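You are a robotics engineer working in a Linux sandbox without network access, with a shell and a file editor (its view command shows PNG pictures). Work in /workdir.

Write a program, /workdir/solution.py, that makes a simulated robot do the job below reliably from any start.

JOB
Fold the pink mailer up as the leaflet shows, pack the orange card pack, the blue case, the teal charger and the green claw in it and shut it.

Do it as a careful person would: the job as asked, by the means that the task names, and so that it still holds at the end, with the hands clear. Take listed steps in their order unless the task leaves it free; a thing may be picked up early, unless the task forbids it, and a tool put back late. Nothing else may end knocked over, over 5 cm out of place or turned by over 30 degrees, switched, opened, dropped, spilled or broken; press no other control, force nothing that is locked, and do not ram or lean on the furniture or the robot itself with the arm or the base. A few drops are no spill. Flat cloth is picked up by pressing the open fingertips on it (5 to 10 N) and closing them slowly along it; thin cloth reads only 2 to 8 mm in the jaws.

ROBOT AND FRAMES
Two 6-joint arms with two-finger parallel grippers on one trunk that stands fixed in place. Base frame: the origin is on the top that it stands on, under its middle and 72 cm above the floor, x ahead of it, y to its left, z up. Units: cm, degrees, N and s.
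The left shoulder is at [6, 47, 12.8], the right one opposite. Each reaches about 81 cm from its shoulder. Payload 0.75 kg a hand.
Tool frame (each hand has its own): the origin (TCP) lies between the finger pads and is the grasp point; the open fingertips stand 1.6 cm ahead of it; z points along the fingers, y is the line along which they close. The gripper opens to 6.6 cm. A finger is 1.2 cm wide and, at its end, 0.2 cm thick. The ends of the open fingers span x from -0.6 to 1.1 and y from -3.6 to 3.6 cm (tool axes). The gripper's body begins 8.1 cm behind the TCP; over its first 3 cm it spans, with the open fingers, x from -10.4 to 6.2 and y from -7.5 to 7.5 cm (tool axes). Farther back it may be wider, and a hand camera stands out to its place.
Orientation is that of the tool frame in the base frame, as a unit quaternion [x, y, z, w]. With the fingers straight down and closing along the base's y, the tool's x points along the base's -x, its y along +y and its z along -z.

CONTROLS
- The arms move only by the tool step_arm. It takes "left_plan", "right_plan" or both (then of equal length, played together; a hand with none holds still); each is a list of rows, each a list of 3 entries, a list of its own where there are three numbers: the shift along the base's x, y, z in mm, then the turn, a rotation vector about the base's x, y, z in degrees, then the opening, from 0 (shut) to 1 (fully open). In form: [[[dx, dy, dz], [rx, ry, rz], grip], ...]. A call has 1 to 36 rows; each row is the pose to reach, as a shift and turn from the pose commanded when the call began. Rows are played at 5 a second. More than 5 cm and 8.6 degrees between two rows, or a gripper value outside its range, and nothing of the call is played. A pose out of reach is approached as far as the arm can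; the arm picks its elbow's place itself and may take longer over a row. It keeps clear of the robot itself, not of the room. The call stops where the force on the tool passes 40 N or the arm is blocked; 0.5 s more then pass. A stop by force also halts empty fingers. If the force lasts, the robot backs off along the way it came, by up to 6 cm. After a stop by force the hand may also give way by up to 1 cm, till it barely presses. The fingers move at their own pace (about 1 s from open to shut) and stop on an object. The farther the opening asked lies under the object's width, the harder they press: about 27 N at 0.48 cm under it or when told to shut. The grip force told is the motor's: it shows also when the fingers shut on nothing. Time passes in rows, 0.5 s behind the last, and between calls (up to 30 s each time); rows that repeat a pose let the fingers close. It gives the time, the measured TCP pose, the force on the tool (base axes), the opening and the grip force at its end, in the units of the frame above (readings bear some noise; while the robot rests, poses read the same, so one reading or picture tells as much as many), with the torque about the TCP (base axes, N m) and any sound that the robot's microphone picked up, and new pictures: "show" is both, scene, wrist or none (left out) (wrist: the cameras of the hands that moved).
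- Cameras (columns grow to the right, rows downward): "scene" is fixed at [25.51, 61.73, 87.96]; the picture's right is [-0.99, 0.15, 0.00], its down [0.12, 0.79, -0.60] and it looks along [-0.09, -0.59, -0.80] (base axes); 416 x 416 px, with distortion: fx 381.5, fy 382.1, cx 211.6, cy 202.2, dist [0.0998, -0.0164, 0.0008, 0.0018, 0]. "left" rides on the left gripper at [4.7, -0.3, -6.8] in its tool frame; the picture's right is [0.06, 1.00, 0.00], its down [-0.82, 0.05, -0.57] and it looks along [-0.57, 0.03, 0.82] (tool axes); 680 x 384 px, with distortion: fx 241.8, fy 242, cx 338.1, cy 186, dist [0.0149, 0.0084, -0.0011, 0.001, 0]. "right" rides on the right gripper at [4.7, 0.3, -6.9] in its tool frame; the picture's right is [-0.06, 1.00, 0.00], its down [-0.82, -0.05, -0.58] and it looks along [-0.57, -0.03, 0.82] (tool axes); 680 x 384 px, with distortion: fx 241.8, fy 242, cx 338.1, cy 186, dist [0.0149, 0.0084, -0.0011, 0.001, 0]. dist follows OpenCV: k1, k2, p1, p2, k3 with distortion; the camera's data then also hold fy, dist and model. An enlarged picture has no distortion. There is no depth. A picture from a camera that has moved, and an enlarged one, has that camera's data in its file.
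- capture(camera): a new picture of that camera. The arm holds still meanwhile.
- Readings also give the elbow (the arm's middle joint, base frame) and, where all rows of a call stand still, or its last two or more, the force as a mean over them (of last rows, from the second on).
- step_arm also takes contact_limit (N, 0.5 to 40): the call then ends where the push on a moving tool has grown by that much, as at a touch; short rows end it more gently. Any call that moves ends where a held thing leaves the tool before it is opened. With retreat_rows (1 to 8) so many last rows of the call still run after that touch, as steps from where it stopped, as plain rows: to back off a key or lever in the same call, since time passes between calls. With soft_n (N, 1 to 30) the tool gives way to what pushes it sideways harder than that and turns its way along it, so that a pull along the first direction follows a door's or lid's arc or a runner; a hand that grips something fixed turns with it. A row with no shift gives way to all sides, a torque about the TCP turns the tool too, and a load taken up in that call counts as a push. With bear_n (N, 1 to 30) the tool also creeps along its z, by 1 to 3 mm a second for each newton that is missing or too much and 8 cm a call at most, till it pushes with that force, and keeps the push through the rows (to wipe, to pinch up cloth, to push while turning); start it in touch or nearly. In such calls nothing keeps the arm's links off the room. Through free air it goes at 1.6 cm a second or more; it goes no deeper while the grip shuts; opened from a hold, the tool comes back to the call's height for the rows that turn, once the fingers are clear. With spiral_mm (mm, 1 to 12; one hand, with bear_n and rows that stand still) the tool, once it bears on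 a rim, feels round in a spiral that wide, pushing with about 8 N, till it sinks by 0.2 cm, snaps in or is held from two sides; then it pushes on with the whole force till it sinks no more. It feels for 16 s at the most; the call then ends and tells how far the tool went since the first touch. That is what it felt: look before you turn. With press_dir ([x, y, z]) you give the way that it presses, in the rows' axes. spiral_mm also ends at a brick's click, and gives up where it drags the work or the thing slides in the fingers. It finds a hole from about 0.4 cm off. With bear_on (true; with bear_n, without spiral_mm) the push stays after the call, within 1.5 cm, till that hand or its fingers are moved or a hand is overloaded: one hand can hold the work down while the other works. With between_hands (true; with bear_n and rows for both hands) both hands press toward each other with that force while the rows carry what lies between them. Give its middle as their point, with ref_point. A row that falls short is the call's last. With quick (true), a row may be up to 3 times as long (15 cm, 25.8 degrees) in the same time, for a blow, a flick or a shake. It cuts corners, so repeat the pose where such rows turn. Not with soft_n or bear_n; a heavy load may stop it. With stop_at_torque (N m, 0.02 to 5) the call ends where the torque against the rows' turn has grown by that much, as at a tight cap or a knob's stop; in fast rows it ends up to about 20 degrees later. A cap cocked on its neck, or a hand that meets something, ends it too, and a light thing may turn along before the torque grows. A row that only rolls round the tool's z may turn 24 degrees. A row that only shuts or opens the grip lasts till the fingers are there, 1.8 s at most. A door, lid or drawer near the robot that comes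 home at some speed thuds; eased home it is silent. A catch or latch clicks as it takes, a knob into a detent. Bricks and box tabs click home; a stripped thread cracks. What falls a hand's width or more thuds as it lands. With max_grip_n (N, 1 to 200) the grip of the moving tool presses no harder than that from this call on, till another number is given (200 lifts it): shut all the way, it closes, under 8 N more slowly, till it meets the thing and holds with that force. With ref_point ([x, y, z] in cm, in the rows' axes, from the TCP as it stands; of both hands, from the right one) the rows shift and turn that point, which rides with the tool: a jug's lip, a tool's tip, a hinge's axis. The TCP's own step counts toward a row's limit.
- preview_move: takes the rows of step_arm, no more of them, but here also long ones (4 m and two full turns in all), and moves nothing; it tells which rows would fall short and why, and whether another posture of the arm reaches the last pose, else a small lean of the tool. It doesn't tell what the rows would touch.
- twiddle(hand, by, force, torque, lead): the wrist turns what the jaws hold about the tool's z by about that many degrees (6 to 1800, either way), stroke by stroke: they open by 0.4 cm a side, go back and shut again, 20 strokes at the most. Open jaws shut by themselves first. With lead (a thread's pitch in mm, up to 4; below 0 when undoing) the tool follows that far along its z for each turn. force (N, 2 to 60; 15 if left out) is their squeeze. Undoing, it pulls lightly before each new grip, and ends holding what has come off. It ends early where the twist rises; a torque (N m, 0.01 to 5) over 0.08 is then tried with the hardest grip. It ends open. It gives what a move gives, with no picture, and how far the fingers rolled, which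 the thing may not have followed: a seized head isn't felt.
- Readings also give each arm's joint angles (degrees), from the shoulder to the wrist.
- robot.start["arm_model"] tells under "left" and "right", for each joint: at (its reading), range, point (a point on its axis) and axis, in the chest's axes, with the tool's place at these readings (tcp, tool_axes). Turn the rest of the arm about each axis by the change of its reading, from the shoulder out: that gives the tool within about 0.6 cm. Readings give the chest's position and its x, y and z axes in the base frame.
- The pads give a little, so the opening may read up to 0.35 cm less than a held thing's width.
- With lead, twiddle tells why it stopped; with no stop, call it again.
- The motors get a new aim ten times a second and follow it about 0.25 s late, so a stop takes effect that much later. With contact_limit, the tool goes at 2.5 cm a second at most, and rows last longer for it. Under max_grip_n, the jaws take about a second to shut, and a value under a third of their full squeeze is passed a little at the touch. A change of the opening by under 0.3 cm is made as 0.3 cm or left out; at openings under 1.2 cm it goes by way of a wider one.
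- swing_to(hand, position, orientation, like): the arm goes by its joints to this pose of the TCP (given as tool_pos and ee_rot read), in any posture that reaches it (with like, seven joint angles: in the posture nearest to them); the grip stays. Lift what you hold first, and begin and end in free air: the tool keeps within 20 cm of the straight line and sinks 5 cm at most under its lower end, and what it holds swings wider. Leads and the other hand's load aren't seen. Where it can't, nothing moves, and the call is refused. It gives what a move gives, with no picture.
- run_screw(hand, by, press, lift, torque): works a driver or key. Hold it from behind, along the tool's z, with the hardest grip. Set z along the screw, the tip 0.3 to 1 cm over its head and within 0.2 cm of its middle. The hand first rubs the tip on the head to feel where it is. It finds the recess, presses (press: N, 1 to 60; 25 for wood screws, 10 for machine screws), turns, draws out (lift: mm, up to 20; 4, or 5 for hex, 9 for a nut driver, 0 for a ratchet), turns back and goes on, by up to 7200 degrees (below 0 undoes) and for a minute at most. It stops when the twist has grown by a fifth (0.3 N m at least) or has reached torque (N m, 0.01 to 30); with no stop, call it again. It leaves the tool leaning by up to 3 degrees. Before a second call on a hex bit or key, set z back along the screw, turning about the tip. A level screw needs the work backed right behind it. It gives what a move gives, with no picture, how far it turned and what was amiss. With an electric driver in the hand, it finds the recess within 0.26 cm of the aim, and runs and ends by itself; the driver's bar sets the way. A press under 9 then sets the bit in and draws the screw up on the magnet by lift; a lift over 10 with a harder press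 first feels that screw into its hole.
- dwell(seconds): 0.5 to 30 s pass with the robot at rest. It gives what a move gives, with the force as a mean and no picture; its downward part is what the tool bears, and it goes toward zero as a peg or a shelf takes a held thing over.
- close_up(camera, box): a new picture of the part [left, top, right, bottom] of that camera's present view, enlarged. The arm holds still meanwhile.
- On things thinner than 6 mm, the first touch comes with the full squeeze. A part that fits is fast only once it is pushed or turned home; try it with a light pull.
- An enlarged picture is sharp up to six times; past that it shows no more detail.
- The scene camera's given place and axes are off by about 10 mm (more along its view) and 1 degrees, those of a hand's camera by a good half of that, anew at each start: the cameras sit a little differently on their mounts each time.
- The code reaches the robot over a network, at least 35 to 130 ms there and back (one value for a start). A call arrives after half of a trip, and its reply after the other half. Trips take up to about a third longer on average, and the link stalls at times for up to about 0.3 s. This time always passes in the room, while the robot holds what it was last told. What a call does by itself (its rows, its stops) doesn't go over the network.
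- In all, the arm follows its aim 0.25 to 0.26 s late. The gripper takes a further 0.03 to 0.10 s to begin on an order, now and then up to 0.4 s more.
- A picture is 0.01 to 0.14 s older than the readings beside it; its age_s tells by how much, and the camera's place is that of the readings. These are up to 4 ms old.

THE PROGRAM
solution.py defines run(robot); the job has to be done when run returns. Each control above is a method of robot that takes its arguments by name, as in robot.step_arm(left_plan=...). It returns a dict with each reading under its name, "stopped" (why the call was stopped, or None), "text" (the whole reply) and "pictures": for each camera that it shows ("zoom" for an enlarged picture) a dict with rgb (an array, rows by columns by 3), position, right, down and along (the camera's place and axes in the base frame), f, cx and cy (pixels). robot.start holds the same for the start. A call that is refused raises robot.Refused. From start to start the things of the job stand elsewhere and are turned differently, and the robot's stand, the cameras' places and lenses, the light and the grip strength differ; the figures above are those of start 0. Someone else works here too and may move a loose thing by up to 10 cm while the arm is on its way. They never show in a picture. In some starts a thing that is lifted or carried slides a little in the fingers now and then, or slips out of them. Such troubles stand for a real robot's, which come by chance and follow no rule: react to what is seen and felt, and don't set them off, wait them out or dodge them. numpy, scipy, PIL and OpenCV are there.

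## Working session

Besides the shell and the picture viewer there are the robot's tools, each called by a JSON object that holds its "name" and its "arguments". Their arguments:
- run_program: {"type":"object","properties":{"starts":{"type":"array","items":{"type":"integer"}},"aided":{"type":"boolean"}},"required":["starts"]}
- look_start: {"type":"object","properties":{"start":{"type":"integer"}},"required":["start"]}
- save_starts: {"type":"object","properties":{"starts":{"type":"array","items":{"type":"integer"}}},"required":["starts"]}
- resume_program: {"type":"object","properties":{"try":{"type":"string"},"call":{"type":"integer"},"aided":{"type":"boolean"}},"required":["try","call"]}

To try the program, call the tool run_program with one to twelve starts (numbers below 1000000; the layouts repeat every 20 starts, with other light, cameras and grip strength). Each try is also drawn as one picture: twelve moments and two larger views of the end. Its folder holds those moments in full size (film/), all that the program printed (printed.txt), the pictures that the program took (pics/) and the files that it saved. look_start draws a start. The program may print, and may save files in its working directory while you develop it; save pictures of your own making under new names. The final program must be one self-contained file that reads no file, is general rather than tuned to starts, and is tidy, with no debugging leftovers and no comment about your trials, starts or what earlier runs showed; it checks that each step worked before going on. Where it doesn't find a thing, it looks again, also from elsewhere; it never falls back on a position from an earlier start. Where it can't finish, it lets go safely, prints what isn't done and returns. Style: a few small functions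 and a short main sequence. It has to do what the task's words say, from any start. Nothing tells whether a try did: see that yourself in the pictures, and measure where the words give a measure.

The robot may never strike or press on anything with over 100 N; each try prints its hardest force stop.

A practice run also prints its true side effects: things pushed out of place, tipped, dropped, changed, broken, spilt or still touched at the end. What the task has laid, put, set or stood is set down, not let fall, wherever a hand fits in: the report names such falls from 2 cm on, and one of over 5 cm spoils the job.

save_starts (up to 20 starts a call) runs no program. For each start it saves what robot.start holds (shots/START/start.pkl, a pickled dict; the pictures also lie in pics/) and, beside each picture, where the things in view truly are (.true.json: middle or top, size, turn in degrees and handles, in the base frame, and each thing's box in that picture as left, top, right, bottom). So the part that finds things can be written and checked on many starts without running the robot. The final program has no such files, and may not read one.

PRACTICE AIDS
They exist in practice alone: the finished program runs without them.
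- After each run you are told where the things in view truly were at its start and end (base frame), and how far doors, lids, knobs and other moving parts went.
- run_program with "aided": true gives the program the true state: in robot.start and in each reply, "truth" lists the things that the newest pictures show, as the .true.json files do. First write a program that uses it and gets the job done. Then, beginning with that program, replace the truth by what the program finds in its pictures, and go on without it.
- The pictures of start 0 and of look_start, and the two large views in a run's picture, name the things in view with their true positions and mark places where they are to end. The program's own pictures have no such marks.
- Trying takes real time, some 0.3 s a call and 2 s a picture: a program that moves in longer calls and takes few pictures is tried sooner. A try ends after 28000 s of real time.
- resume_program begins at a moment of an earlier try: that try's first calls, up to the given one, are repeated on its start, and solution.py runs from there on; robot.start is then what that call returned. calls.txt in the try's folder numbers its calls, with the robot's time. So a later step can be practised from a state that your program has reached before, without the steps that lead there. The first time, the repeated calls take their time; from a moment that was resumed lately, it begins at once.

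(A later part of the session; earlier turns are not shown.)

```bash
cd /workdir; cat src/d_cell.py src/e_plan.py
```

```text
# ---------------------------------------------------------------- the workplace

LENS_TO_TIP, SIGHT = np.array([-4.4, 0, 8.4]), unit([-.33, 0, 1])     # in the tool frame; the sight passes the fingers


class Cell:
    """The robot with what it knows of the things on the table."""

    def __init__(self, robot):
        self.robot, self.arms = robot, Arms(robot)
        self.mounts = {camera: np.zeros(6) for camera in (*HANDS, 'scene')}
        self.scene = View(robot.start['pictures']['scene'], 'scene', self.arms)
        self.box = None
        self.unsure, self.locked, self.packed = [], [], []      # creases being worked, creases that are fast, things in the mailer
        self.setbacks = 0                                       # failed attempts at the present step
        self.furniture = POLE
        self.board = self.table = None

    def set_board(self, x, y, yaw):
        """The board lies square to the table, which reaches past everything on it. The leaflet leans behind the pole."""
        self.board = np.array([x, y, (yaw + 90) % 180 - 90])
        middle, R = np.array([x, y, 0]), turn(self.board[2] * Z)
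        plate = as_balls(table_grid((-15, -7), (15.1, 7.1), 1).reshape(-1, 3) @ R.T + middle - .3 * Z, 1)
        load = as_balls(table_grid((-12, -3), (12.1, 3.1), 2).reshape(-1, 3) @ R.T + middle + 1.7 * Z, 2.5)
        leaflet = as_balls([R @ [-11 - z / 3, y, z] for y in range(-27, 19, 3) for z in range(0, 43, 3)], 3)
        leaflet = leaflet[distance(leaflet * [1, 1, 0, 1], plate) > 1]
        self.furniture = np.vstack([POLE, leaflet, plate, load])
        standing = np.vstack([plate[:, :3], *SHOULDER.values()]) @ R[:, :2]
        self.table = R[:, :2], standing.min(0) - 12, standing.max(0) + 5

    def inland(self, points):
        """How far the points lie from the table's edges."""
        axes, low, high = self.table
        return np.minimum(points @ axes - low, high - points @ axes).min(-1)

    def corrected(self, view):
        view.place = view.true_place(self.mounts[view.camera], self.arms.offset.get(view.camera))
        return view

    def picture(self, camera):
        return self.corrected(View(self.robot.capture(camera=camera)['pictures'][camera], camera, self.arms))

    def close_up(self, points):
        """An enlarged picture of these points from the scene camera."""
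        size = len(self.scene.pink)
        pixels = np.clip(self.corrected(self.scene).pixels(points), 0, size)
        side = int(np.clip(np.ptp(pixels, axis=0).max() + 16, size / 6, size))
        left, top = np.clip((pixels.min(0) + pixels.max(0) - side) / 2, 0, size - side).astype(int).tolist()
        reply = self.robot.close_up(camera='scene', box=[left, top, left + side, top + side])
        return self.corrected(View(reply['pictures']['zoom'], 'scene', self.arms))

    def obstacles(self, hand):
        return np.vstack([self.furniture, self.arms.balls(OTHER[hand])] + ([box_balls(self.box)] if self.box else []))

    def swing(self, hand, q, gap=OPEN, load=False):
        def room(track):
            balls = arm_balls(hand, track, max(gap, self.arms.aim[hand].gap))
            if load:
                tip, R = tip_of(hand, track)
                balls = np.hstack([balls] + [as_balls(tip + x * R[..., 0], 2)[:, None] for x in (-4, 0, 4)])
            return np.minimum(distance(balls, obstacles), balls[..., 2] - balls[..., 3]).min(-1)

        obstacles = self.obstacles(hand)
        self.arms.play({hand: [Posture(row, gap) for row in route(hand, self.arms.aim[hand].q, q, room)]})

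    def travel(self, hand, pose, load=False):
        self.swing(hand, joints_for(hand, pose.tip, pose.R), pose.gap, load)

    def park(self, *hands):
        for hand in hands:
            if abs(self.arms.aim[hand].q - PARKED[hand]).max() > .15:
                self.swing(hand, PARKED[hand])


def watch(cell, hand, target, reach=32, attempt=0):
    """Turn the hand's camera on the target from the arm's own side, and from elsewhere with each attempt."""
    toward = bearing_of(target - SHOULDER[hand])
    sides = np.roll([0, 35, -35], -attempt)
    R = np.array([pointing(toward + side, tilt) for side in sides for tilt in (18, 8, -4)])
    q = joints_for(hand, target + R @ (LENS_TO_TIP - reach * SIGHT), R)
    ease, q = leeway(q), np.clip(q, LOWEST, HIGHEST)
    room = distance(arm_balls(hand, q, OPEN), cell.obstacles(hand)).min(1)
    best = (np.minimum(room, 4) + np.clip(ease, -10, 4) / 10).argmax()
    if room[best] < 2.5:
        cell.park(hand)
    elif abs(q[best] - cell.arms.aim[hand].q).max() > .08:
        cell.swing(hand, q[best])


def viewpoints(cell, hand, target, count):
    """Postures, as unlike each other as may be, from which the hand's camera looks at the target."""
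    random = np.random.default_rng(1)
    R = turn(random.normal(0, 28, (1500, 3)) * [1, 1, 0]) @ turn(random.uniform(-180, 180, (1500, 1)) * Z) @ turn(180 * Y)
    eye = target + random.normal(0, 5, (1500, 3)) * [1, 1, 0] - R @ SIGHT * random.uniform(22, 32, (1500, 1))
    tip = eye + R @ LENS_TO_TIP
    q = joints_for(hand, tip, R)
    q = q[(leeway(q) > 12) & (abs(q[:, 3]) < 1.5) & (abs(q[:, 5]) < 2.3) & (tip[:, 2] > 11) & (R[:, 2, 2] < -.6)]
    balls = arm_balls(hand, q, OPEN)
    q = q[(distance(balls, cell.obstacles(hand)).min(1) > 6) & (balls[:, :19, 0].min(1) > 8) & (balls[..., 2].min(1) > 10)]
    if len(q) < count:
        raise Failed(f'the {hand} hand cannot get a view of the mailer')
    chosen = [abs(q[:, 3:] - [0, 1, 0]).sum(1).argmin()]
    while len(chosen) < count:
        chosen.append(cdist(q * [2, 2, 2, 1, 1.5, .8], q[chosen] * [2, 2, 2, 1, 1.5, .8]).min(1).argmax())
    return sorted(q[chosen], key=lambda angles: angles[5])


def calibrate(cell):
    """Use the flat blank as a target to find the joints' offsets and the cameras' true places."""
    blank = box_balls(cell.box)[:, :3]
    middle = np.array([cell.box['x'], cell.box['y'], 0])
    views = [cell.close_up(blank)]
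    for hand in HANDS:
        for q in viewpoints(cell, hand, middle, 9):
            cell.swing(hand, q)
            cell.arms.reading = cell.robot.dwell(seconds=.5)
            views.append(cell.picture(hand))
        cell.park(hand)
    for _ in range(2):
        fixes = [(view, fix) for view in views if (fix := locate_camera(cell.corrected(view), cell.box))]
        cell.box, offsets, cell.mounts = calibration_from(fixes, cell.box)
        for hand in HANDS:
            cell.arms.set_offset(hand, offsets[hand])
    return views


def survey(cell):
    """Find the blank and the board, then calibrate."""
    cell.park(RIGHT, LEFT)
    views = [cell.picture('scene')]
    for hand, x, y in (LEFT, 35, 15), (RIGHT, 25, -20), (LEFT, 25, 28), (RIGHT, 28, 0):
        if not (spot_blank(views) and spot_board(views)):
            watch(cell, hand, np.array([x, y, 0]))
            views.append(cell.picture(hand))
            cell.park(hand)
    cell.box, board = spot_blank(views), spot_board(views)
    if not (cell.box and board):
        raise Failed('the mailer or the board is nowhere to be seen')
    cell.set_board(*board)
    views += calibrate(cell)
    cell.set_board(*spot_board([cell.corrected(view) for view in views]) or board)


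def outline_points(box, margin):
    points = box_balls(box)[:, :3]
    return np.vstack([points + margin * way for way in (X, Y, -X, -Y)])


def look(cell):
    """Bring the mailer's state up to date from all three cameras."""
    middle = np.array([cell.box['x'], cell.box['y'], 3])
    worked = placed(frames(cell.box), FACE, FACE_PANEL)[carried_by(*cell.unsure or ['floor'])[FACE_PANEL]].mean(0)
    for attempt in range(3):
        for hand in sorted(HANDS, key=lambda hand: cell.arms.aimed(hand).tip[2]):
            with suppress(Failed):
                watch(cell, hand, (middle + worked) / 2, attempt=attempt)
        views = [cell.close_up(outline_points(cell.box, 4 + 5 * attempt)), *map(cell.picture, HANDS)]
        cell.box = see_mailer(views, cell.box, cell.unsure, [name for name in list(PANELS)[1:] if name not in cell.locked])
        if support(views, cell.box, carried_by('floor')) > 120:
            cell.unsure = []
            return
    raise Failed('the mailer cannot be made out')


def glance(cell):
    """Check with the scene camera that the mailer has stayed in its place."""
    views, whole = [cell.close_up(outline_points(cell.box, 4))], carried_by('floor')
    seen = see_mailer(views, cell.box, [], [])
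    shift = abs(box_balls(seen) - box_balls(cell.box)).max()
    if shift > .6 and support(views, seen, whole) > max(support(views, cell.box, whole), 0) + 30:
        cell.box = seen
        if shift > 3:
            raise Failed('the mailer has moved')


# ---------------------------------------------------------------- one hand holds, the other works

# In the mailer's frame: the paths that would do a work, the holds that would do for it (short paths
# as well; none if one hand is enough), the creases' angles that it goes through, those that it should
# leave, those that the hold brings about, and the hands that may do it.
Work = namedtuple('Work', 'paths holds stages result held hands', defaults=[[], [], {}, {}, HANDS])
Plan = namedtuple('Plan', 'cost place worker path hold')
Drag = namedtuple('Drag', 'count strain hold balls')

PLACES = np.array([(x, y, yaw) for x in range(8, 41, 2) for y in range(-34, 35, 2) for yaw in range(-180, 180, 10)], float)
HOLD_FORCE, DRAG_FORCE = 12, 5


def place_of(box):
    return np.array([box['x'], box['y'], box['yaw']])


def at_place(place, pose):
    """A pose of the mailer's frame in the base frame, for one place of the mailer or many."""
    R = turn(place[..., 2:] * Z)
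    return pose._replace(tip=R @ pose.tip + place * [1, 1, 0], R=R @ pose.R, force=R @ pose.force)


def on_box(cell, path):
    return [at_place(place_of(cell.box), pose) for pose in path]


def shaped(box, changes=()):
    """The mailer in its own frame, with some creases at other angles."""
    return {**box, 'x': 0, 'y': 0, 'yaw': 0, **dict(changes)}


def raised(*shapes):
    """Balls for the card that is off the table."""
    card = np.unique(np.vstack([box_balls(shape) for shape in shapes]).round(1), axis=0)
    return np.vstack([card[card[:, 2] > .6], [0, 0, -9, 0]])


def presses(*spots):
    """Holds with the shut fingers on card that lies on the table."""
    holds = []
    for (x, y), tilt, bearing, roll in product(spots, (10, 28, 44), range(0, 360, 30), (0, 90, -90)):
        tip, R = np.array([x, y, CARD + (.2 if roll else .6) * sin(tilt)]), pointing(bearing, tilt, roll)
        holds.append([Pose(tip + 7 * Z, R, 0), Pose(tip + .6 * Z, R, 0), Pose(tip, R, 0, step=SLOW), Pose(tip, R, 0, -HOLD_FORCE * Z)])
    return holds


def pinch(shape, name, spot, slant, flip):
    """A hold on a panel at a spot of the blank. At slant 0 the hand comes over the edge that faces the crease."""
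    R, shift = frame_of(shape, name)
    y, z = flip * Z, -turn(slant * Z) @ PANELS[name].outward
    tip, R = R @ [*spot, CARD / 2] + shift, R @ np.transpose([np.cross(y, z), y, z])
    return [Pose(tip - 5 * R[:, 2], R, 4), Pose(tip, R, 4), Pose(tip, R, 0), Pose(tip, R, 0), Pose(tip, R, 0)]


def clear_places(cell, places, shapes):
    """How much room the mailer has at each place, from the things around it and from falling off the table."""
    def at_places(points):
        return (points * [1, 1, 0]) @ turn(places[:, 2:] * Z).swapaxes(1, 2) + places[:, None] * [1, 1, 0]

    def room(points, things):
        grid = table_grid((-40, -80), (80, 80), 1.)
        chart = distance(as_balls(grid.reshape(-1, 3), 0), things * [1, 1, 0, 1]).reshape(grid.shape[:2])
        points = np.unique(np.vstack([np.round(points * [.7, .7, 0]) / .7, 0 * Z]), axis=0)
        return sample(chart, (at_places(points) - grid[0, 0])[..., :2]).min(1)

    outline = np.vstack([placed(frames(shape), EDGE[RIM], EDGE_PANEL[RIM]) for shape in shapes])
    card, stands, others = raised(*shapes)[:, :3], np.vstack([POLE, *BASES.values()]), cell.furniture[len(POLE):]
    return np.min([room(outline, others[others[:, 2] < 4]) + .5,
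                   room(card[card[:, 2] < 10], stands[stands[:, 2] < 4]) + 1,       # flat card passes under the robot's feet
                   room(card, stands[stands[:, 2] > 9]),
                   cell.inland(at_places(np.c_[PANELS['floor'].outline, np.zeros(4)])).min(1) + 4], 0)


def awkwardness(q):
    return np.maximum(0, 1 - leeway(q) / 25) ** 2 + np.maximum(0, abs(q[..., 3]) - 1.4) ** 2 + 2 * np.maximum(0, abs(q[..., 2] - 1.7) - .6)


def strain(cell, hand, poses, places):
    """For each place of the mailer, how awkward the poses are for this arm; infinite where it cannot take them."""
    cost, left, before = np.zeros(len(places)), np.arange(len(places)), None
    for pose in poses:
        there = at_place(places[left], pose)
        q = joints_for(hand, there.tip, there.R)
        fine = (leeway(q) > 2) & ((pose.force[2] > -1.9 or pose.tip[2] > 3) | (cell.inland(there.tip) > 3.5))
        if before is not None:
            fine &= abs(q - before).max(1) < 2
        cost[left] = np.where(fine, np.maximum(cost[left], awkwardness(q) + .04 * max(0, -pose.force[2]) * (1 + pose.R[2, 2])), np.inf)
        left, before = left[fine], q[fine]
    return cost


def ends(path):
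    return path[:1] + path[-1:]


def swept(path):
    return np.array([hand_balls(*pose[:3]) for pose in path])


def arms_fit(cell, plan, card):
    """Whether both arms keep off the room, each other and (behind the hands) the mailer."""
    card = np.c_[card[:, :3] @ turn(plan.place[2] * Z).T + plan.place * [1, 1, 0], card[:, 3]]
    found = []
    for hand, poses in [(plan.worker, plan.path[::2] + plan.path[-1:])] + [(OTHER[plan.worker], ends(plan.hold))] * bool(plan.hold):
        poses = [at_place(plan.place, pose) for pose in poses]
        q = joints_for(hand, np.array([p.tip for p in poses]), np.array([p.R for p in poses]))
        balls = arm_balls(hand, q, max(p.gap for p in poses))
        if (distance(balls[:, 8:], np.vstack([cell.furniture, BASES[OTHER[hand]]])).min() < 1 or distance(balls[:, :8], cell.furniture).min() < .3
                or distance(balls[:, :19], BASES[hand]).min() < 1 or distance(balls[:, 19:], card).min() < 1):
            return False
        found.append(balls.reshape(-1, 4))
    return not plan.hold or distance(*found).min() > 1


def choose(cell, work, reluctance):
    """Where the mailer should lie for this work, and which hand takes which path and hold. After a setback it tries other ways."""
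    def whim(count):
        return cell.setbacks * random.uniform(0, .2, count)

    random = np.random.default_rng(cell.setbacks)
    shapes = [shaped(cell.box)] + [shaped(cell.box, work.held | stage) for stage in [{}, *work.stages]]
    card, still = raised(*shapes), box_balls(shapes[1])
    still = still[np.ptp([box_balls(shape) for shape in shapes[1:]], axis=0).max(1) < .01]
    holds = [hold for hold in work.holds
             if (distance(swept(hold[-1:])[:, 8:], raised(shapes[-1])) if hold[0].gap else distance(swept(hold[-1:]), card)).min() > .5]
    now = place_of(cell.box)
    places = np.vstack([now, PLACES + [*5 * whim(2), now[2]]])
    room = clear_places(cell, places, shapes) + .3 * cell.setbacks
    room[0] += 1.2
    places, room = places[room > 2], room[room > 2]
    way = np.linalg.norm((places - now) * [1, 1, .3], axis=1)
    effort = reluctance * (way > 0) + (.3 * (places[:, 2] != now[2]) + .025 * way) * (.2 if has_handle(cell.box) else 1) + .1 * np.maximum(0, 4 - room)
    scrape = [np.interp(distance(swept(path)[:, 8:], still).min(), [-.3, 1], [.5, 0], left=np.inf) for path in work.paths]
    if work.holds:
        apart = [distance(swept([hold[-1] for hold in holds]), np.vstack(swept(path))).min(1) for path in work.paths if holds]
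    else:
        holds, apart = [[]], np.full((len(work.paths), 1), 9)
    options = []
    for worker in work.hands:
        costs = np.array([effort + strain(cell, worker, path, places) + cost for path, cost in zip(work.paths, scrape + whim(len(scrape)))])
        best = np.argsort(costs.min(0))[:900]
        holding = np.array([strain(cell, OTHER[worker], ends(hold), places[best]) for hold in holds]) + whim((len(holds), 1))
        for path, cost, gaps in zip(work.paths, costs[:, best], apart):
            total = cost + holding + np.where(gaps > 1, .1 * np.maximum(0, 4 - gaps), np.inf)[:, None]
            options += [Plan(total[h, p], places[best[p]], worker, path, holds[h])
                        for p, h in enumerate(total.argmin(0)) if np.isfinite(total[h, p])]
    for plan in sorted(options, key=lambda plan: plan.cost)[:500]:
        if arms_fit(cell, plan, card):
            return plan
    raise Failed('no place on the table suits this step')


def difficulty(cell, work):
    with suppress(Failed):
        return choose(cell, work, .4).cost
    return np.inf


def has_handle(box):
    return box['front'] > 60


def slide_way(cell, start, goal):
    """Places of the mailer that lead from start to goal without bumping into anything."""
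    random, ways = np.random.default_rng(0), []
    for spread in np.linspace(0, 1, 60):
        between = (start + goal) / 2 + spread * random.normal(0, [8, 8, 20 * (start[2] != goal[2])])
        share = np.linspace(0, 1, 13)[:, None]
        ways.append((1 - share) ** 2 * start + 2 * share * (1 - share) * between + share ** 2 * goal)
    room = clear_places(cell, np.vstack(ways), [shaped(cell.box)]).reshape(len(ways), -1)
    return ways[(np.minimum(room.min(1), 1.5) - np.linspace(0, .5, len(ways))).argmax()]


def drag(cell, hand, holds, way):
    """The hold with which this hand takes the mailer through most places of the way."""
    R = turn(way[:, 2:] * Z)
    tips = np.array([R @ hold[-1].tip for hold in holds]) + way * [1, 1, 0]
    q = joints_for(hand, tips, np.array([R @ hold[-1].R for hold in holds]))
    balls = arm_balls(hand, q, 0)
    local = np.concatenate([(balls[..., :3] - way[:, None] * [1, 1, 0]) @ R, balls[..., 3:]], -1)[:, :, 8:]
    fine = ((leeway(q) > 8) & (abs(np.diff(q, axis=1, prepend=q[:, :1])).max(-1) < 1) & (cell.inland(tips) + tips[..., 2] > 4)
            & (distance(balls, cell.furniture).min(-1) > 1.5) & (distance(local, raised(shaped(cell.box))).min(-1) > .7))
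    counts = fine.cumprod(1).sum(1)
    strains = (awkwardness(q) * fine.cumprod(1)).max(1) + [1 + hold[-1].R[2, 2] for hold in holds]
    best = (counts - strains).argmax()
    return Drag(counts[best], strains[best], holds[best], balls[best])


def best_drag(cell, goal):
    """The way and the holds for the next slide. Until the front wall gives a handle, it takes both hands to turn the blank."""
    now = place_of(cell.box)
    way, options = slide_way(cell, now, goal), []
    if has_handle(cell.box):
        groups = [[bearing_down(hold, 5) for hold in holding_front(cell.box, (-3, 3), cell.box['front'] + 3)]]
    else:
        groups = [presses(spot) for spot in [(x, 0) for x in range(-21, 22, 7)] + [(-5, 20), (5, 20)]]
        for left, right in product(*([drag(cell, hand, holds, way) for holds in groups] for hand in HANDS)):
            apart = [distance(a, b).min() > 2 for a, b in zip(left.balls, right.balls)]
            count, span = min(left.count, right.count, np.cumprod(apart).sum()), np.linalg.norm(left.hold[0].tip - right.hold[0].tip)
            if count > 2 and span > 13 and abs(goal[2] - now[2]) > 3:
                options.append((count - left.strain - right.strain - 30 / span, way[:count], {LEFT: left.hold, RIGHT: right.hold}))
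        way = slide_way(cell, now, np.r_[goal[:2], now[2]])
    options = options or [(one.count - one.strain - np.linalg.norm(one.hold[-1].tip) / 8, way[:one.count], {hand: one.hold})
                          for hand, holds in product(HANDS, groups) if (one := drag(cell, hand, holds, way)).count > 2]
    if not options:
        raise Failed('neither hand can slide the mailer')
    return max(options, key=lambda option: option[0])[1:]


def take_hold(cell, hand, hold):
    path = on_box(cell, hold)
    cell.travel(hand, path[0])
    cell.arms.follow(hand, path[1:])
    if hold[0].gap > hold[-1].gap and cell.arms.pose(hand).gap < .06:
        raise Failed('the fingers missed the card')


def letting_go(hold):
    first, last = ends(hold)
    away = -6 * last.R[:, 2] if first.gap else first.tip - last.tip
    return [Pose(last.tip, last.R, last.gap), Pose(last.tip, last.R, first.gap), Pose(last.tip + away, last.R, first.gap)]


def slide(cell, goal):
    """Slide the mailer toward a place, as far as one hold allows."""
    way, holds = best_drag(cell, goal)
    cell.park(*HANDS)
    paths = {}
    for hand, hold in holds.items():
        take_hold(cell, hand, hold)
        poses = [at_place(place, hold[-1]) for place in way]
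        paths[hand] = [b._replace(force=b.force + (not hold[0].gap) * DRAG_FORCE * unit(b.tip - a.tip)) for a, b in zip(poses, poses[1:])]
    cell.arms.move(paths)
    cell.box.update(zip(('x', 'y', 'yaw'), way[-1]))
    cell.arms.move({hand: on_box(cell, letting_go(hold)) for hand, hold in holds.items()})
    look(cell)


def arrange(cell, work):
    """Bring the mailer to a place that suits the work."""
    for reluctance in .4, .8, 1.2, 2, 3, 5, 9, 9:
        plan = choose(cell, work, reluctance)
        if (plan.place == place_of(cell.box)).all():
            return plan
        slide(cell, plan.place)
    raise Failed('the mailer does not slide to where it is needed')


def perform(cell, work):
    plan = arrange(cell, work)
    holder, release = OTHER[plan.worker], []
    cell.park(plan.worker if plan.hold else holder)
    cell.unsure = [name for name in work.held | work.result if not name.startswith(('top', 'inner'))]
    if plan.hold:
        release = on_box(cell, letting_go(plan.hold))
        take_hold(cell, holder, plan.hold)
        cell.box.update(work.held)
    glance(cell)
    path = on_box(cell, plan.path)
    cell.travel(plan.worker, path[0])
    stroke(cell, plan.worker, path[1:])
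    cell.box.update(work.result)
    cell.arms.follow(holder, release)
    look(cell)


def stroke(cell, hand, path):
    cell.arms.follow(hand, path)
```

```bash
cd /workdir; cat src/f_fold.py
```

```text
# ---------------------------------------------------------------- the folds

END = {name: float((panel.outline @ panel.outward[:2]).max()) for name, panel in PANELS.items()}
SETTING_TIME = 9        # seconds for which a crease is held; it then springs back to about 0.6 of that angle
CREASE_TORQUE = .9      # N cm for each cm of crease
OVERFOLD = 150         # leaves a crease square
ROLLS = 0, -90, 90

# Flaps that have to be lifted off the table: the flap that they turn with, where along the crease they are lifted,
# how hard the finger butts them, spots in line with that push at which the blank is held, and more spots for the fold.
Flap = namedtuple('Flap', 'root offset push spots more_spots')
FLAPS = {'front': Flap('front', 2.5, 12, [(2.5, -1), (2.5, 2)], [(-3, 2), (7, 2)]),
         **{'back ear' + n: Flap('back ear' + n, 9.2, 9, [(2 * s, 9.2), (-3 * s, 9.2)], [(-5 * s, 1), (-5 * s, 17)]) for s, n in SIDE.items()},
         **{'inner' + n: Flap('outer' + n, 0, 11, [(0, 0), (-4 * s, 0)], []) for s, n in SIDE.items()}}


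class Crease:
    """Polar coordinates round a panel's crease, at an offset along it. Angle 0 is the panel unfolded."""

    def __init__(self, shape, name, offset=0):
        panel = PANELS[name]
        R, shift = frame_of(shape, panel.parent)
        axis = abs(np.cross(panel.outward, Z))
        self.out, self.up = R @ panel.outward, R @ Z
        self.point = R @ (panel.crease + offset * axis) + shift
        self.length = END[name] - panel.crease @ panel.outward
        self.torque = CREASE_TORQUE * np.ptp(panel.outline @ axis[:2])
        self.edge = self.at(self.length, shape[name])

    def way(self, angle):
        return cos(angle) * self.out + sin(angle) * self.up

    def at(self, radius, angle):
        """A point on the outside of the panel."""
        return self.point + radius * self.way(angle) + CARD / 2 * self.way(angle - 90)

    def polar(self, point):
        out, up = (point - self.point) @ self.out, (point - self.point) @ self.up
        return np.hypot(out, up), np.degrees(np.arctan2(up, out))

    def resistance(self, radius, angle):
        return self.torque / radius * self.way(angle + 90)

    def tool(self, angle, flip, swing=0):
        """Axes of a hand that comes from this angle; the finger `flip` is ahead of the other as the panel folds."""
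        y, z = flip * self.way(angle + 90), -self.way(angle)
        return turn(swing * self.up) @ np.transpose([np.cross(y, z), y, z])


def side_of(name):
    return 1 if name.endswith('+') else -1


def finger(which, point, R, gap=OPEN, **how):
    """The pose that puts the end of one finger (1 or -1 along the tool's y) at the point."""
    return Pose(point - which * R[:, 1] * gap / 2, R, gap, **how)


def arc(*corners):
    """Small steps from one (radius, angle) to the next."""
    return [point for a, b in zip(corners, corners[1:]) for point in np.linspace(a, b, 2 + int(abs(a[1] - b[1]) / 14))[1:]]


def lift_edge(box, flap, attempt):
    """The lower finger butts the flat flap and lifts it by friction. It stays ajar, so the second time the finger goes under."""
    root, offset, push, spots, _ = FLAPS[flap]
    flat, paths, push, ajar = flat_box(0, 0, 0), [], push + 1.5 * min(attempt, 3), 28 if flap == root else 42
    near, far = Crease(flat, flap, offset), Crease(flat, root, offset)
    out, radius = near.out, far.polar(near.edge)[0]
    for flip, steep in product(FLIPS, (50, 60)):
        R = near.tool(steep, flip)
        corner = .18 * cos(steep) * Z

        def butt(depth, force):
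            return ([finger(-flip, near.edge + 1.6 * out + 3 * Z, R), finger(-flip, near.edge + .7 * out + .7 * Z, R)]
                    + [finger(-flip, near.edge + corner + ahead * out, R, force=-down * Z - inward * out, step=CREEP)
                       for ahead, down, inward in ((.5, 4, 0), (0, 3, 5), (-depth, 1, force), (-depth, 1, force), (-depth, 1, force))])

        path = butt(.15, push)
        path += [finger(-flip, near.at(near.length - .15, a) + corner, R, step=.25,
                        force=near.resistance(6, a) * min(1, a / 14) - push * near.way(a)) for a in (4, 14, 28, ajar, ajar, ajar)]
        path += [finger(-flip, near.at(near.length + 1, ajar), R)] + butt(.8, 5)
        inside = .9 * radius - .6
        path += [finger(-flip, far.at(r, a) + corner, R, force=far.resistance(r, a))
                 for r, a in arc((radius - .8, 0), (inside, 100 / radius), (inside, 58))]
        paths.append(path + [finger(-flip, far.at(radius + 2.5, 58 - 150 / radius), R)])
    return Work(paths, presses(*spots), [{flap: 30}, {root: 30}, {root: 60}], {flap: 6, root: 23 if flap == root else 15})


def entry(crease, edge, overlap, R):
    """Poses that bring the shut fingers in behind a free edge, and the radius and angle at which they end."""
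    radius, angle = crease.polar(edge)
    angle = max(angle - 200 / radius, 35 / radius)
    return [Pose(crease.at(radius + beyond, angle), R, 0) for beyond in (4, -overlap)], (radius - overlap, angle)


def fold_flap(box, flap, attempt):
    """Push a lifted flap over from behind."""
    _, offset, _, spots, more_spots = FLAPS[flap]
    crease, paths, overfold = Crease(shaped(box), flap, offset), [], OVERFOLD + 2 * attempt
    for roll, swing in product(ROLLS, (0, -25, 25, -50, 50)):
        def tool(angle):
            return pointing(bearing_of(-crease.out) + swing, np.interp(angle, [100, 130], [38, 25]) + abs(swing) / 5, roll)

        path, start = entry(crease, crease.edge, crease.length - 5, tool(0))
        path += [Pose(crease.at(r, a), tool(a), 0, crease.resistance(r, a)) for r, a in arc(start, (5, 128))]
        path += [Pose(crease.at(5, overfold), tool(overfold), 0, 6 * crease.resistance(5, overfold), CREEP, SETTING_TIME)]
        paths.append(path + [Pose(crease.at(r, a), tool(a), 0) for r, a in ((5, 120), (5.5, 85), (9, 55))])
    return Work(paths, presses(spots[1], *more_spots), [{flap: angle} for angle in (45, 90, 120, overfold)], {flap: 89})


def pulling_up(box, side, angle, leans, force=0):
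    """Paths on which a hand takes a back ear and turns the back wall up by it, bearing down with this force."""
    paths = []
    for lean, flip in product(leans, FLIPS):
        def grip(wall):
            shape = shaped(box, {'back': wall, 'back ear' + SIDE[side]: 90})
            return pinch(shape, 'back ear' + SIDE[side], (14 * side, 9.8), side * (angle - lean), flip)

        paths.append(grip(box['back']) + [grip(wall)[-1]._replace(force=-force * Z, step=SLOW) for wall in np.linspace(box['back'], angle, 6)])
    return paths


def raise_back(box, name, attempt):
    paths = []
    for path in pulling_up(box, 1, 82, (25, 40, 55)) + pulling_up(box, -1, 82, (25, 40, 55)):
        half = path[-3]
        paths.append(path + [path[-1]._replace(pause=SETTING_TIME), half, half._replace(gap=4), Pose(half.tip - 6 * half.R[:, 2], half.R, 4)])
    return Work(paths, presses((-6, -1), (6, -1)), [{name: angle} for angle in range(10, 81, 14)], {name: 36})


def bearing_down(path, force=HOLD_FORCE):
    return path + [path[-1]._replace(force=-force * Z)]


def holding_back(box, side):
    return pulling_up(box, side, 90, (15, 28, 40), 10)


def sweeps(crease, start, overfold, tilts):
    """Paths on which the shut fingers sweep a panel round its upright crease."""
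    paths, radius = [], crease.length - 1.4
    for tilt, roll in product(tilts, ROLLS):
        def pose(r, angle, **how):
            R = pointing(bearing_of(-crease.way(np.clip(angle - 40, -25, 40))), tilt, roll)
            return Pose(crease.at(r, angle) + .3 * crease.way(angle - 90), R, 0, **how)

        path = [pose(radius + 4.5, start - 28), pose(radius, start - 28)]
        path += [pose(r, a, force=crease.resistance(r, a)) for r, a in arc((radius, start - 28), (radius, overfold - 12))]
        path += [pose(radius, overfold, force=6 * crease.way(overfold + 90), step=SLOW, pause=SETTING_TIME)]
        paths.append(path + [pose(radius, 115), pose(radius, 80), pose(radius + 3, 45)])
    return paths


def holding_front(box, offsets, angle):
    """Holds on the front wall that bring it to this angle."""
    return [pinch(shaped(box), 'front', (x, -10.3), slant, flip) + pinch(shaped(box, {'front': angle}), 'front', (x, -10.3), slant, flip)[-1:]
            for x, slant, flip in product(offsets, (0, -20, 20, -40, 40), FLIPS)]


def fold_front_ear(box, name, attempt):
    side, overfold = side_of(name), OVERFOLD - 3 + 3 * attempt
    crease = Crease(shaped(box, {'front': 89}), name, -9.6)
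    return Work(sweeps(crease, box[name], overfold, (25, 42)), [bearing_down(hold) for hold in holding_front(box, [-5.5 * side], 90)],
                [{name: angle} for angle in (45, 90, 120, overfold)], {name: 89})


def locking(side, R):
    """Squeeze a rolled side, slide down it with an easy grip so that the tabs find their slots, and press them home from above."""
    foot, rim = Pose(np.array([EAR_X * side, -1, 1.5]), R, 0, step=SLOW), Pose(np.array([10.35 * side, -1, 6.6]), R, 0, step=SLOW)
    path = [foot, foot._replace(pause=2), foot._replace(force=-6 * Z)] + [foot._replace(force=-9 * Z, squeeze=4)] * 6
    path += [foot._replace(gap=2.5), Pose(rim.tip + Z, R, 2.5), Pose(rim.tip + Z, R, 0)]
    return path + [rim._replace(force=-force * Z) for force in (0, 4, 8, 12, 12, 12, 12, 12, 0)] + [Pose(rim.tip - 4 * R[:, 2], R, 0)]


def roll_side(box, side):
    """The leading finger stands the side up and rolls its inner wall over the ears while the other comes to lie outside the outer wall."""
    outer, top, inner = (name + SIDE[side] for name in ('outer', 'top', 'inner'))
    shape, paths, bend = shaped(box), [], box[top] + box[inner]
    foot, head = Crease(shape, outer, -1), Crease(shaped(box, {outer: 91}), top, -1)
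    for flip, lean in product(FLIPS, (0, 12, 24)):
        def pose(angle):
            slant = np.interp(angle, [90, 150, 165, 180], [-38, 6, 6, 0])
            point = head.at(np.interp(angle, [100, 140], [4, 5.1]), angle) + head.length * head.way(min(angle, 90))
            gap = ((point - head.point) @ head.up + np.interp(angle, [60, 120], [1.4, CARD])) / cos(slant)
            return finger(flip, point, turn(-side * lean * head.up) @ head.tool(slant, flip), min(gap, OPEN),
                          force=head.resistance(5, angle) * (angle < 150), step=SLOW)

        if bend < 50:
            path, start = entry(foot, Crease(shape, inner, -1).edge, 1.7, pose(0).R)
            path += [Pose(foot.at(r, a), pose(0).R, 0) for r, a in arc(start, foot.polar(head.at(5, bend)))]
        else:       # it has been rolled and has sprung open
            way = [(10, box[outer] - 6), *arc((8, box[outer] - 10), (5.5, box[outer] - 10), (5.5, 91))]
            path = [finger(-flip, foot.at(r, a), pose(0).R, 4.5) for r, a in way]
        path += [pose(angle) for angle in np.r_[np.arange(min(bend + 10, 90), 175, 10), 180]]
        paths.append(path + locking(side, path[-1].R))
    stages = [{outer: 60}, {outer: 90}, {outer: 90, top: 50}] + [{outer: 90, top: 90, inner: angle} for angle in (0, 45, 90)]
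    if is_rolled(box, -side):
        return Work(paths, presses((-3 * side, 0), (-5.5 * side, 0)), stages, stages[-1])
    return Work(paths, holding_back(box, -side), stages, stages[-1], {'back': 91})


def is_rolled(box, side):
    return box['outer' + SIDE[side]] > 80 and box['top' + SIDE[side]] + box['inner' + SIDE[side]] > 140


def fold_side(box, side, attempt):
    """What a side needs next: to be lifted, to be rolled, or to have its tabs pressed home."""
    if is_rolled(box, side):
        tools = [pointing(90, tilt, roll) for tilt, roll in product((12, 24, 36), (0, 180))]
        paths = [locking(side, R) for R in tools]
        return Work([[Pose(path[0].tip - away * path[0].R[:, 2], path[0].R, 4) for away in (9, 0)] + path for path in paths],
                    result={'outer' + SIDE[side]: 90})
    if Crease(shaped(box), 'inner' + SIDE[side]).edge[2] < 2:
        return lift_edge(box, 'inner' + SIDE[side], attempt)
    return roll_side(box, side)


def fold_wing(box, name, attempt):
    side, overfold = side_of(name), OVERFOLD + 2 * attempt
    holds = [bearing_down(pinch(shaped(box), 'tuck', (7 * side, 28), slant * side, flip), 4) for slant, flip in product((0, 20, 40), FLIPS)]
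    return Work(sweeps(Crease(shaped(box), name, 21), box[name], overfold, (42, 58, 74)), holds,
                [{name: angle} for angle in (45, 90, 120, overfold)], {name: 90})


def backstops(box):
    """Holds with the open fingers behind the back wall."""
    spot = Crease(shaped(box), 'back').at(5, box['back'])
    return [[Pose(spot + (away + .6 * cos(tilt)) * Y, pointing(-90, tilt, roll), OPEN, step=SLOW) for away in (3, 0)]
            for tilt, roll in product((35, 48, 60), (0, 180))]


def fold_tuck(box, name, attempt):
    """Take the tuck and turn it. It is left well short of square: its spring will keep the lid shut."""
    paths, overfold = [], 108
    for slant, flip in product((0, -20, 20), FLIPS):
        def grip(angle):
            return pinch(shaped(box, {'tuck': angle}), 'tuck', (0, 28.3), slant, flip)

        path = grip(box['tuck']) + [grip(angle)[-1] for angle in np.linspace(box['tuck'], overfold, 8)]
        path += [path[-1]._replace(pause=SETTING_TIME)] + [grip(share * overfold)[-1] for share in (.85, .7, .57)]
        paths.append(path + grip(.57 * overfold)[1::-1])
    return Work(paths, backstops(box), [{name: 50}, {name: overfold}], {name: 60})


def shut_lid(box, name, attempt):
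    """One finger bends the tuck in and steers it behind the front wall; then the other presses the lid down."""
    def stage(rise, tuck):
        return {'lid': 180 - box['back'] - rise, 'tuck': tuck}

    def spots(rise, tuck):
        crease = Crease(shaped(box, stage(rise, tuck)), 'tuck')
        return crease.at(3.7, tuck), crease.at(-3, 0)

    rise, paths = 180 - box['back'] - box['lid'], []
    corners = [(min(rise, r), tuck) for r, tuck in ((rise, box['tuck']), (61, 88), (44, 112), (30, 111), (19, 106))]
    way = [step for a, b in zip(corners, corners[1:]) for step in np.linspace(a, b, 4)[:-1]] + corners[-1:]
    for flip, lean in product(FLIPS, (0, -20, 20)):
        def steer(on_tuck, on_lid):
            _, ahead, up = on_lid - on_tuck
            R = pointing(90, max(0, np.degrees(np.arctan2(up, ahead))), 90 * flip) @ turn(lean * Y)
            return finger(-flip, on_tuck, R, np.hypot(ahead, up), force=3 * unit([0, WALL_Y, WALL_Y] - on_lid), step=SLOW)

        path = [steer(*spots(*step)) for step in way]
        R = pointing(90, 10, 90 * flip) @ turn(lean * Y)
        path += [finger(flip, spots(r, 90)[1], R, force=-3 * Z, step=SLOW) for r in (18, 12, 6, 0)]
        path += [finger(flip, spots(-1.5, 90)[1], R, force=-9 * Z, pause=SETTING_TIME), finger(flip, spots(0, 90)[1] + 6 * Z, R, step=SLOW)]
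        paths.append([Pose(path[0].tip + 3 * Z, *path[0][1:3]), path[0]._replace(force=0 * Z)] + path[1:])
    return Work(paths, backstops(box), [stage(*step) for step in way[::2]] + [stage(0, 85)], stage(0, 89))
```

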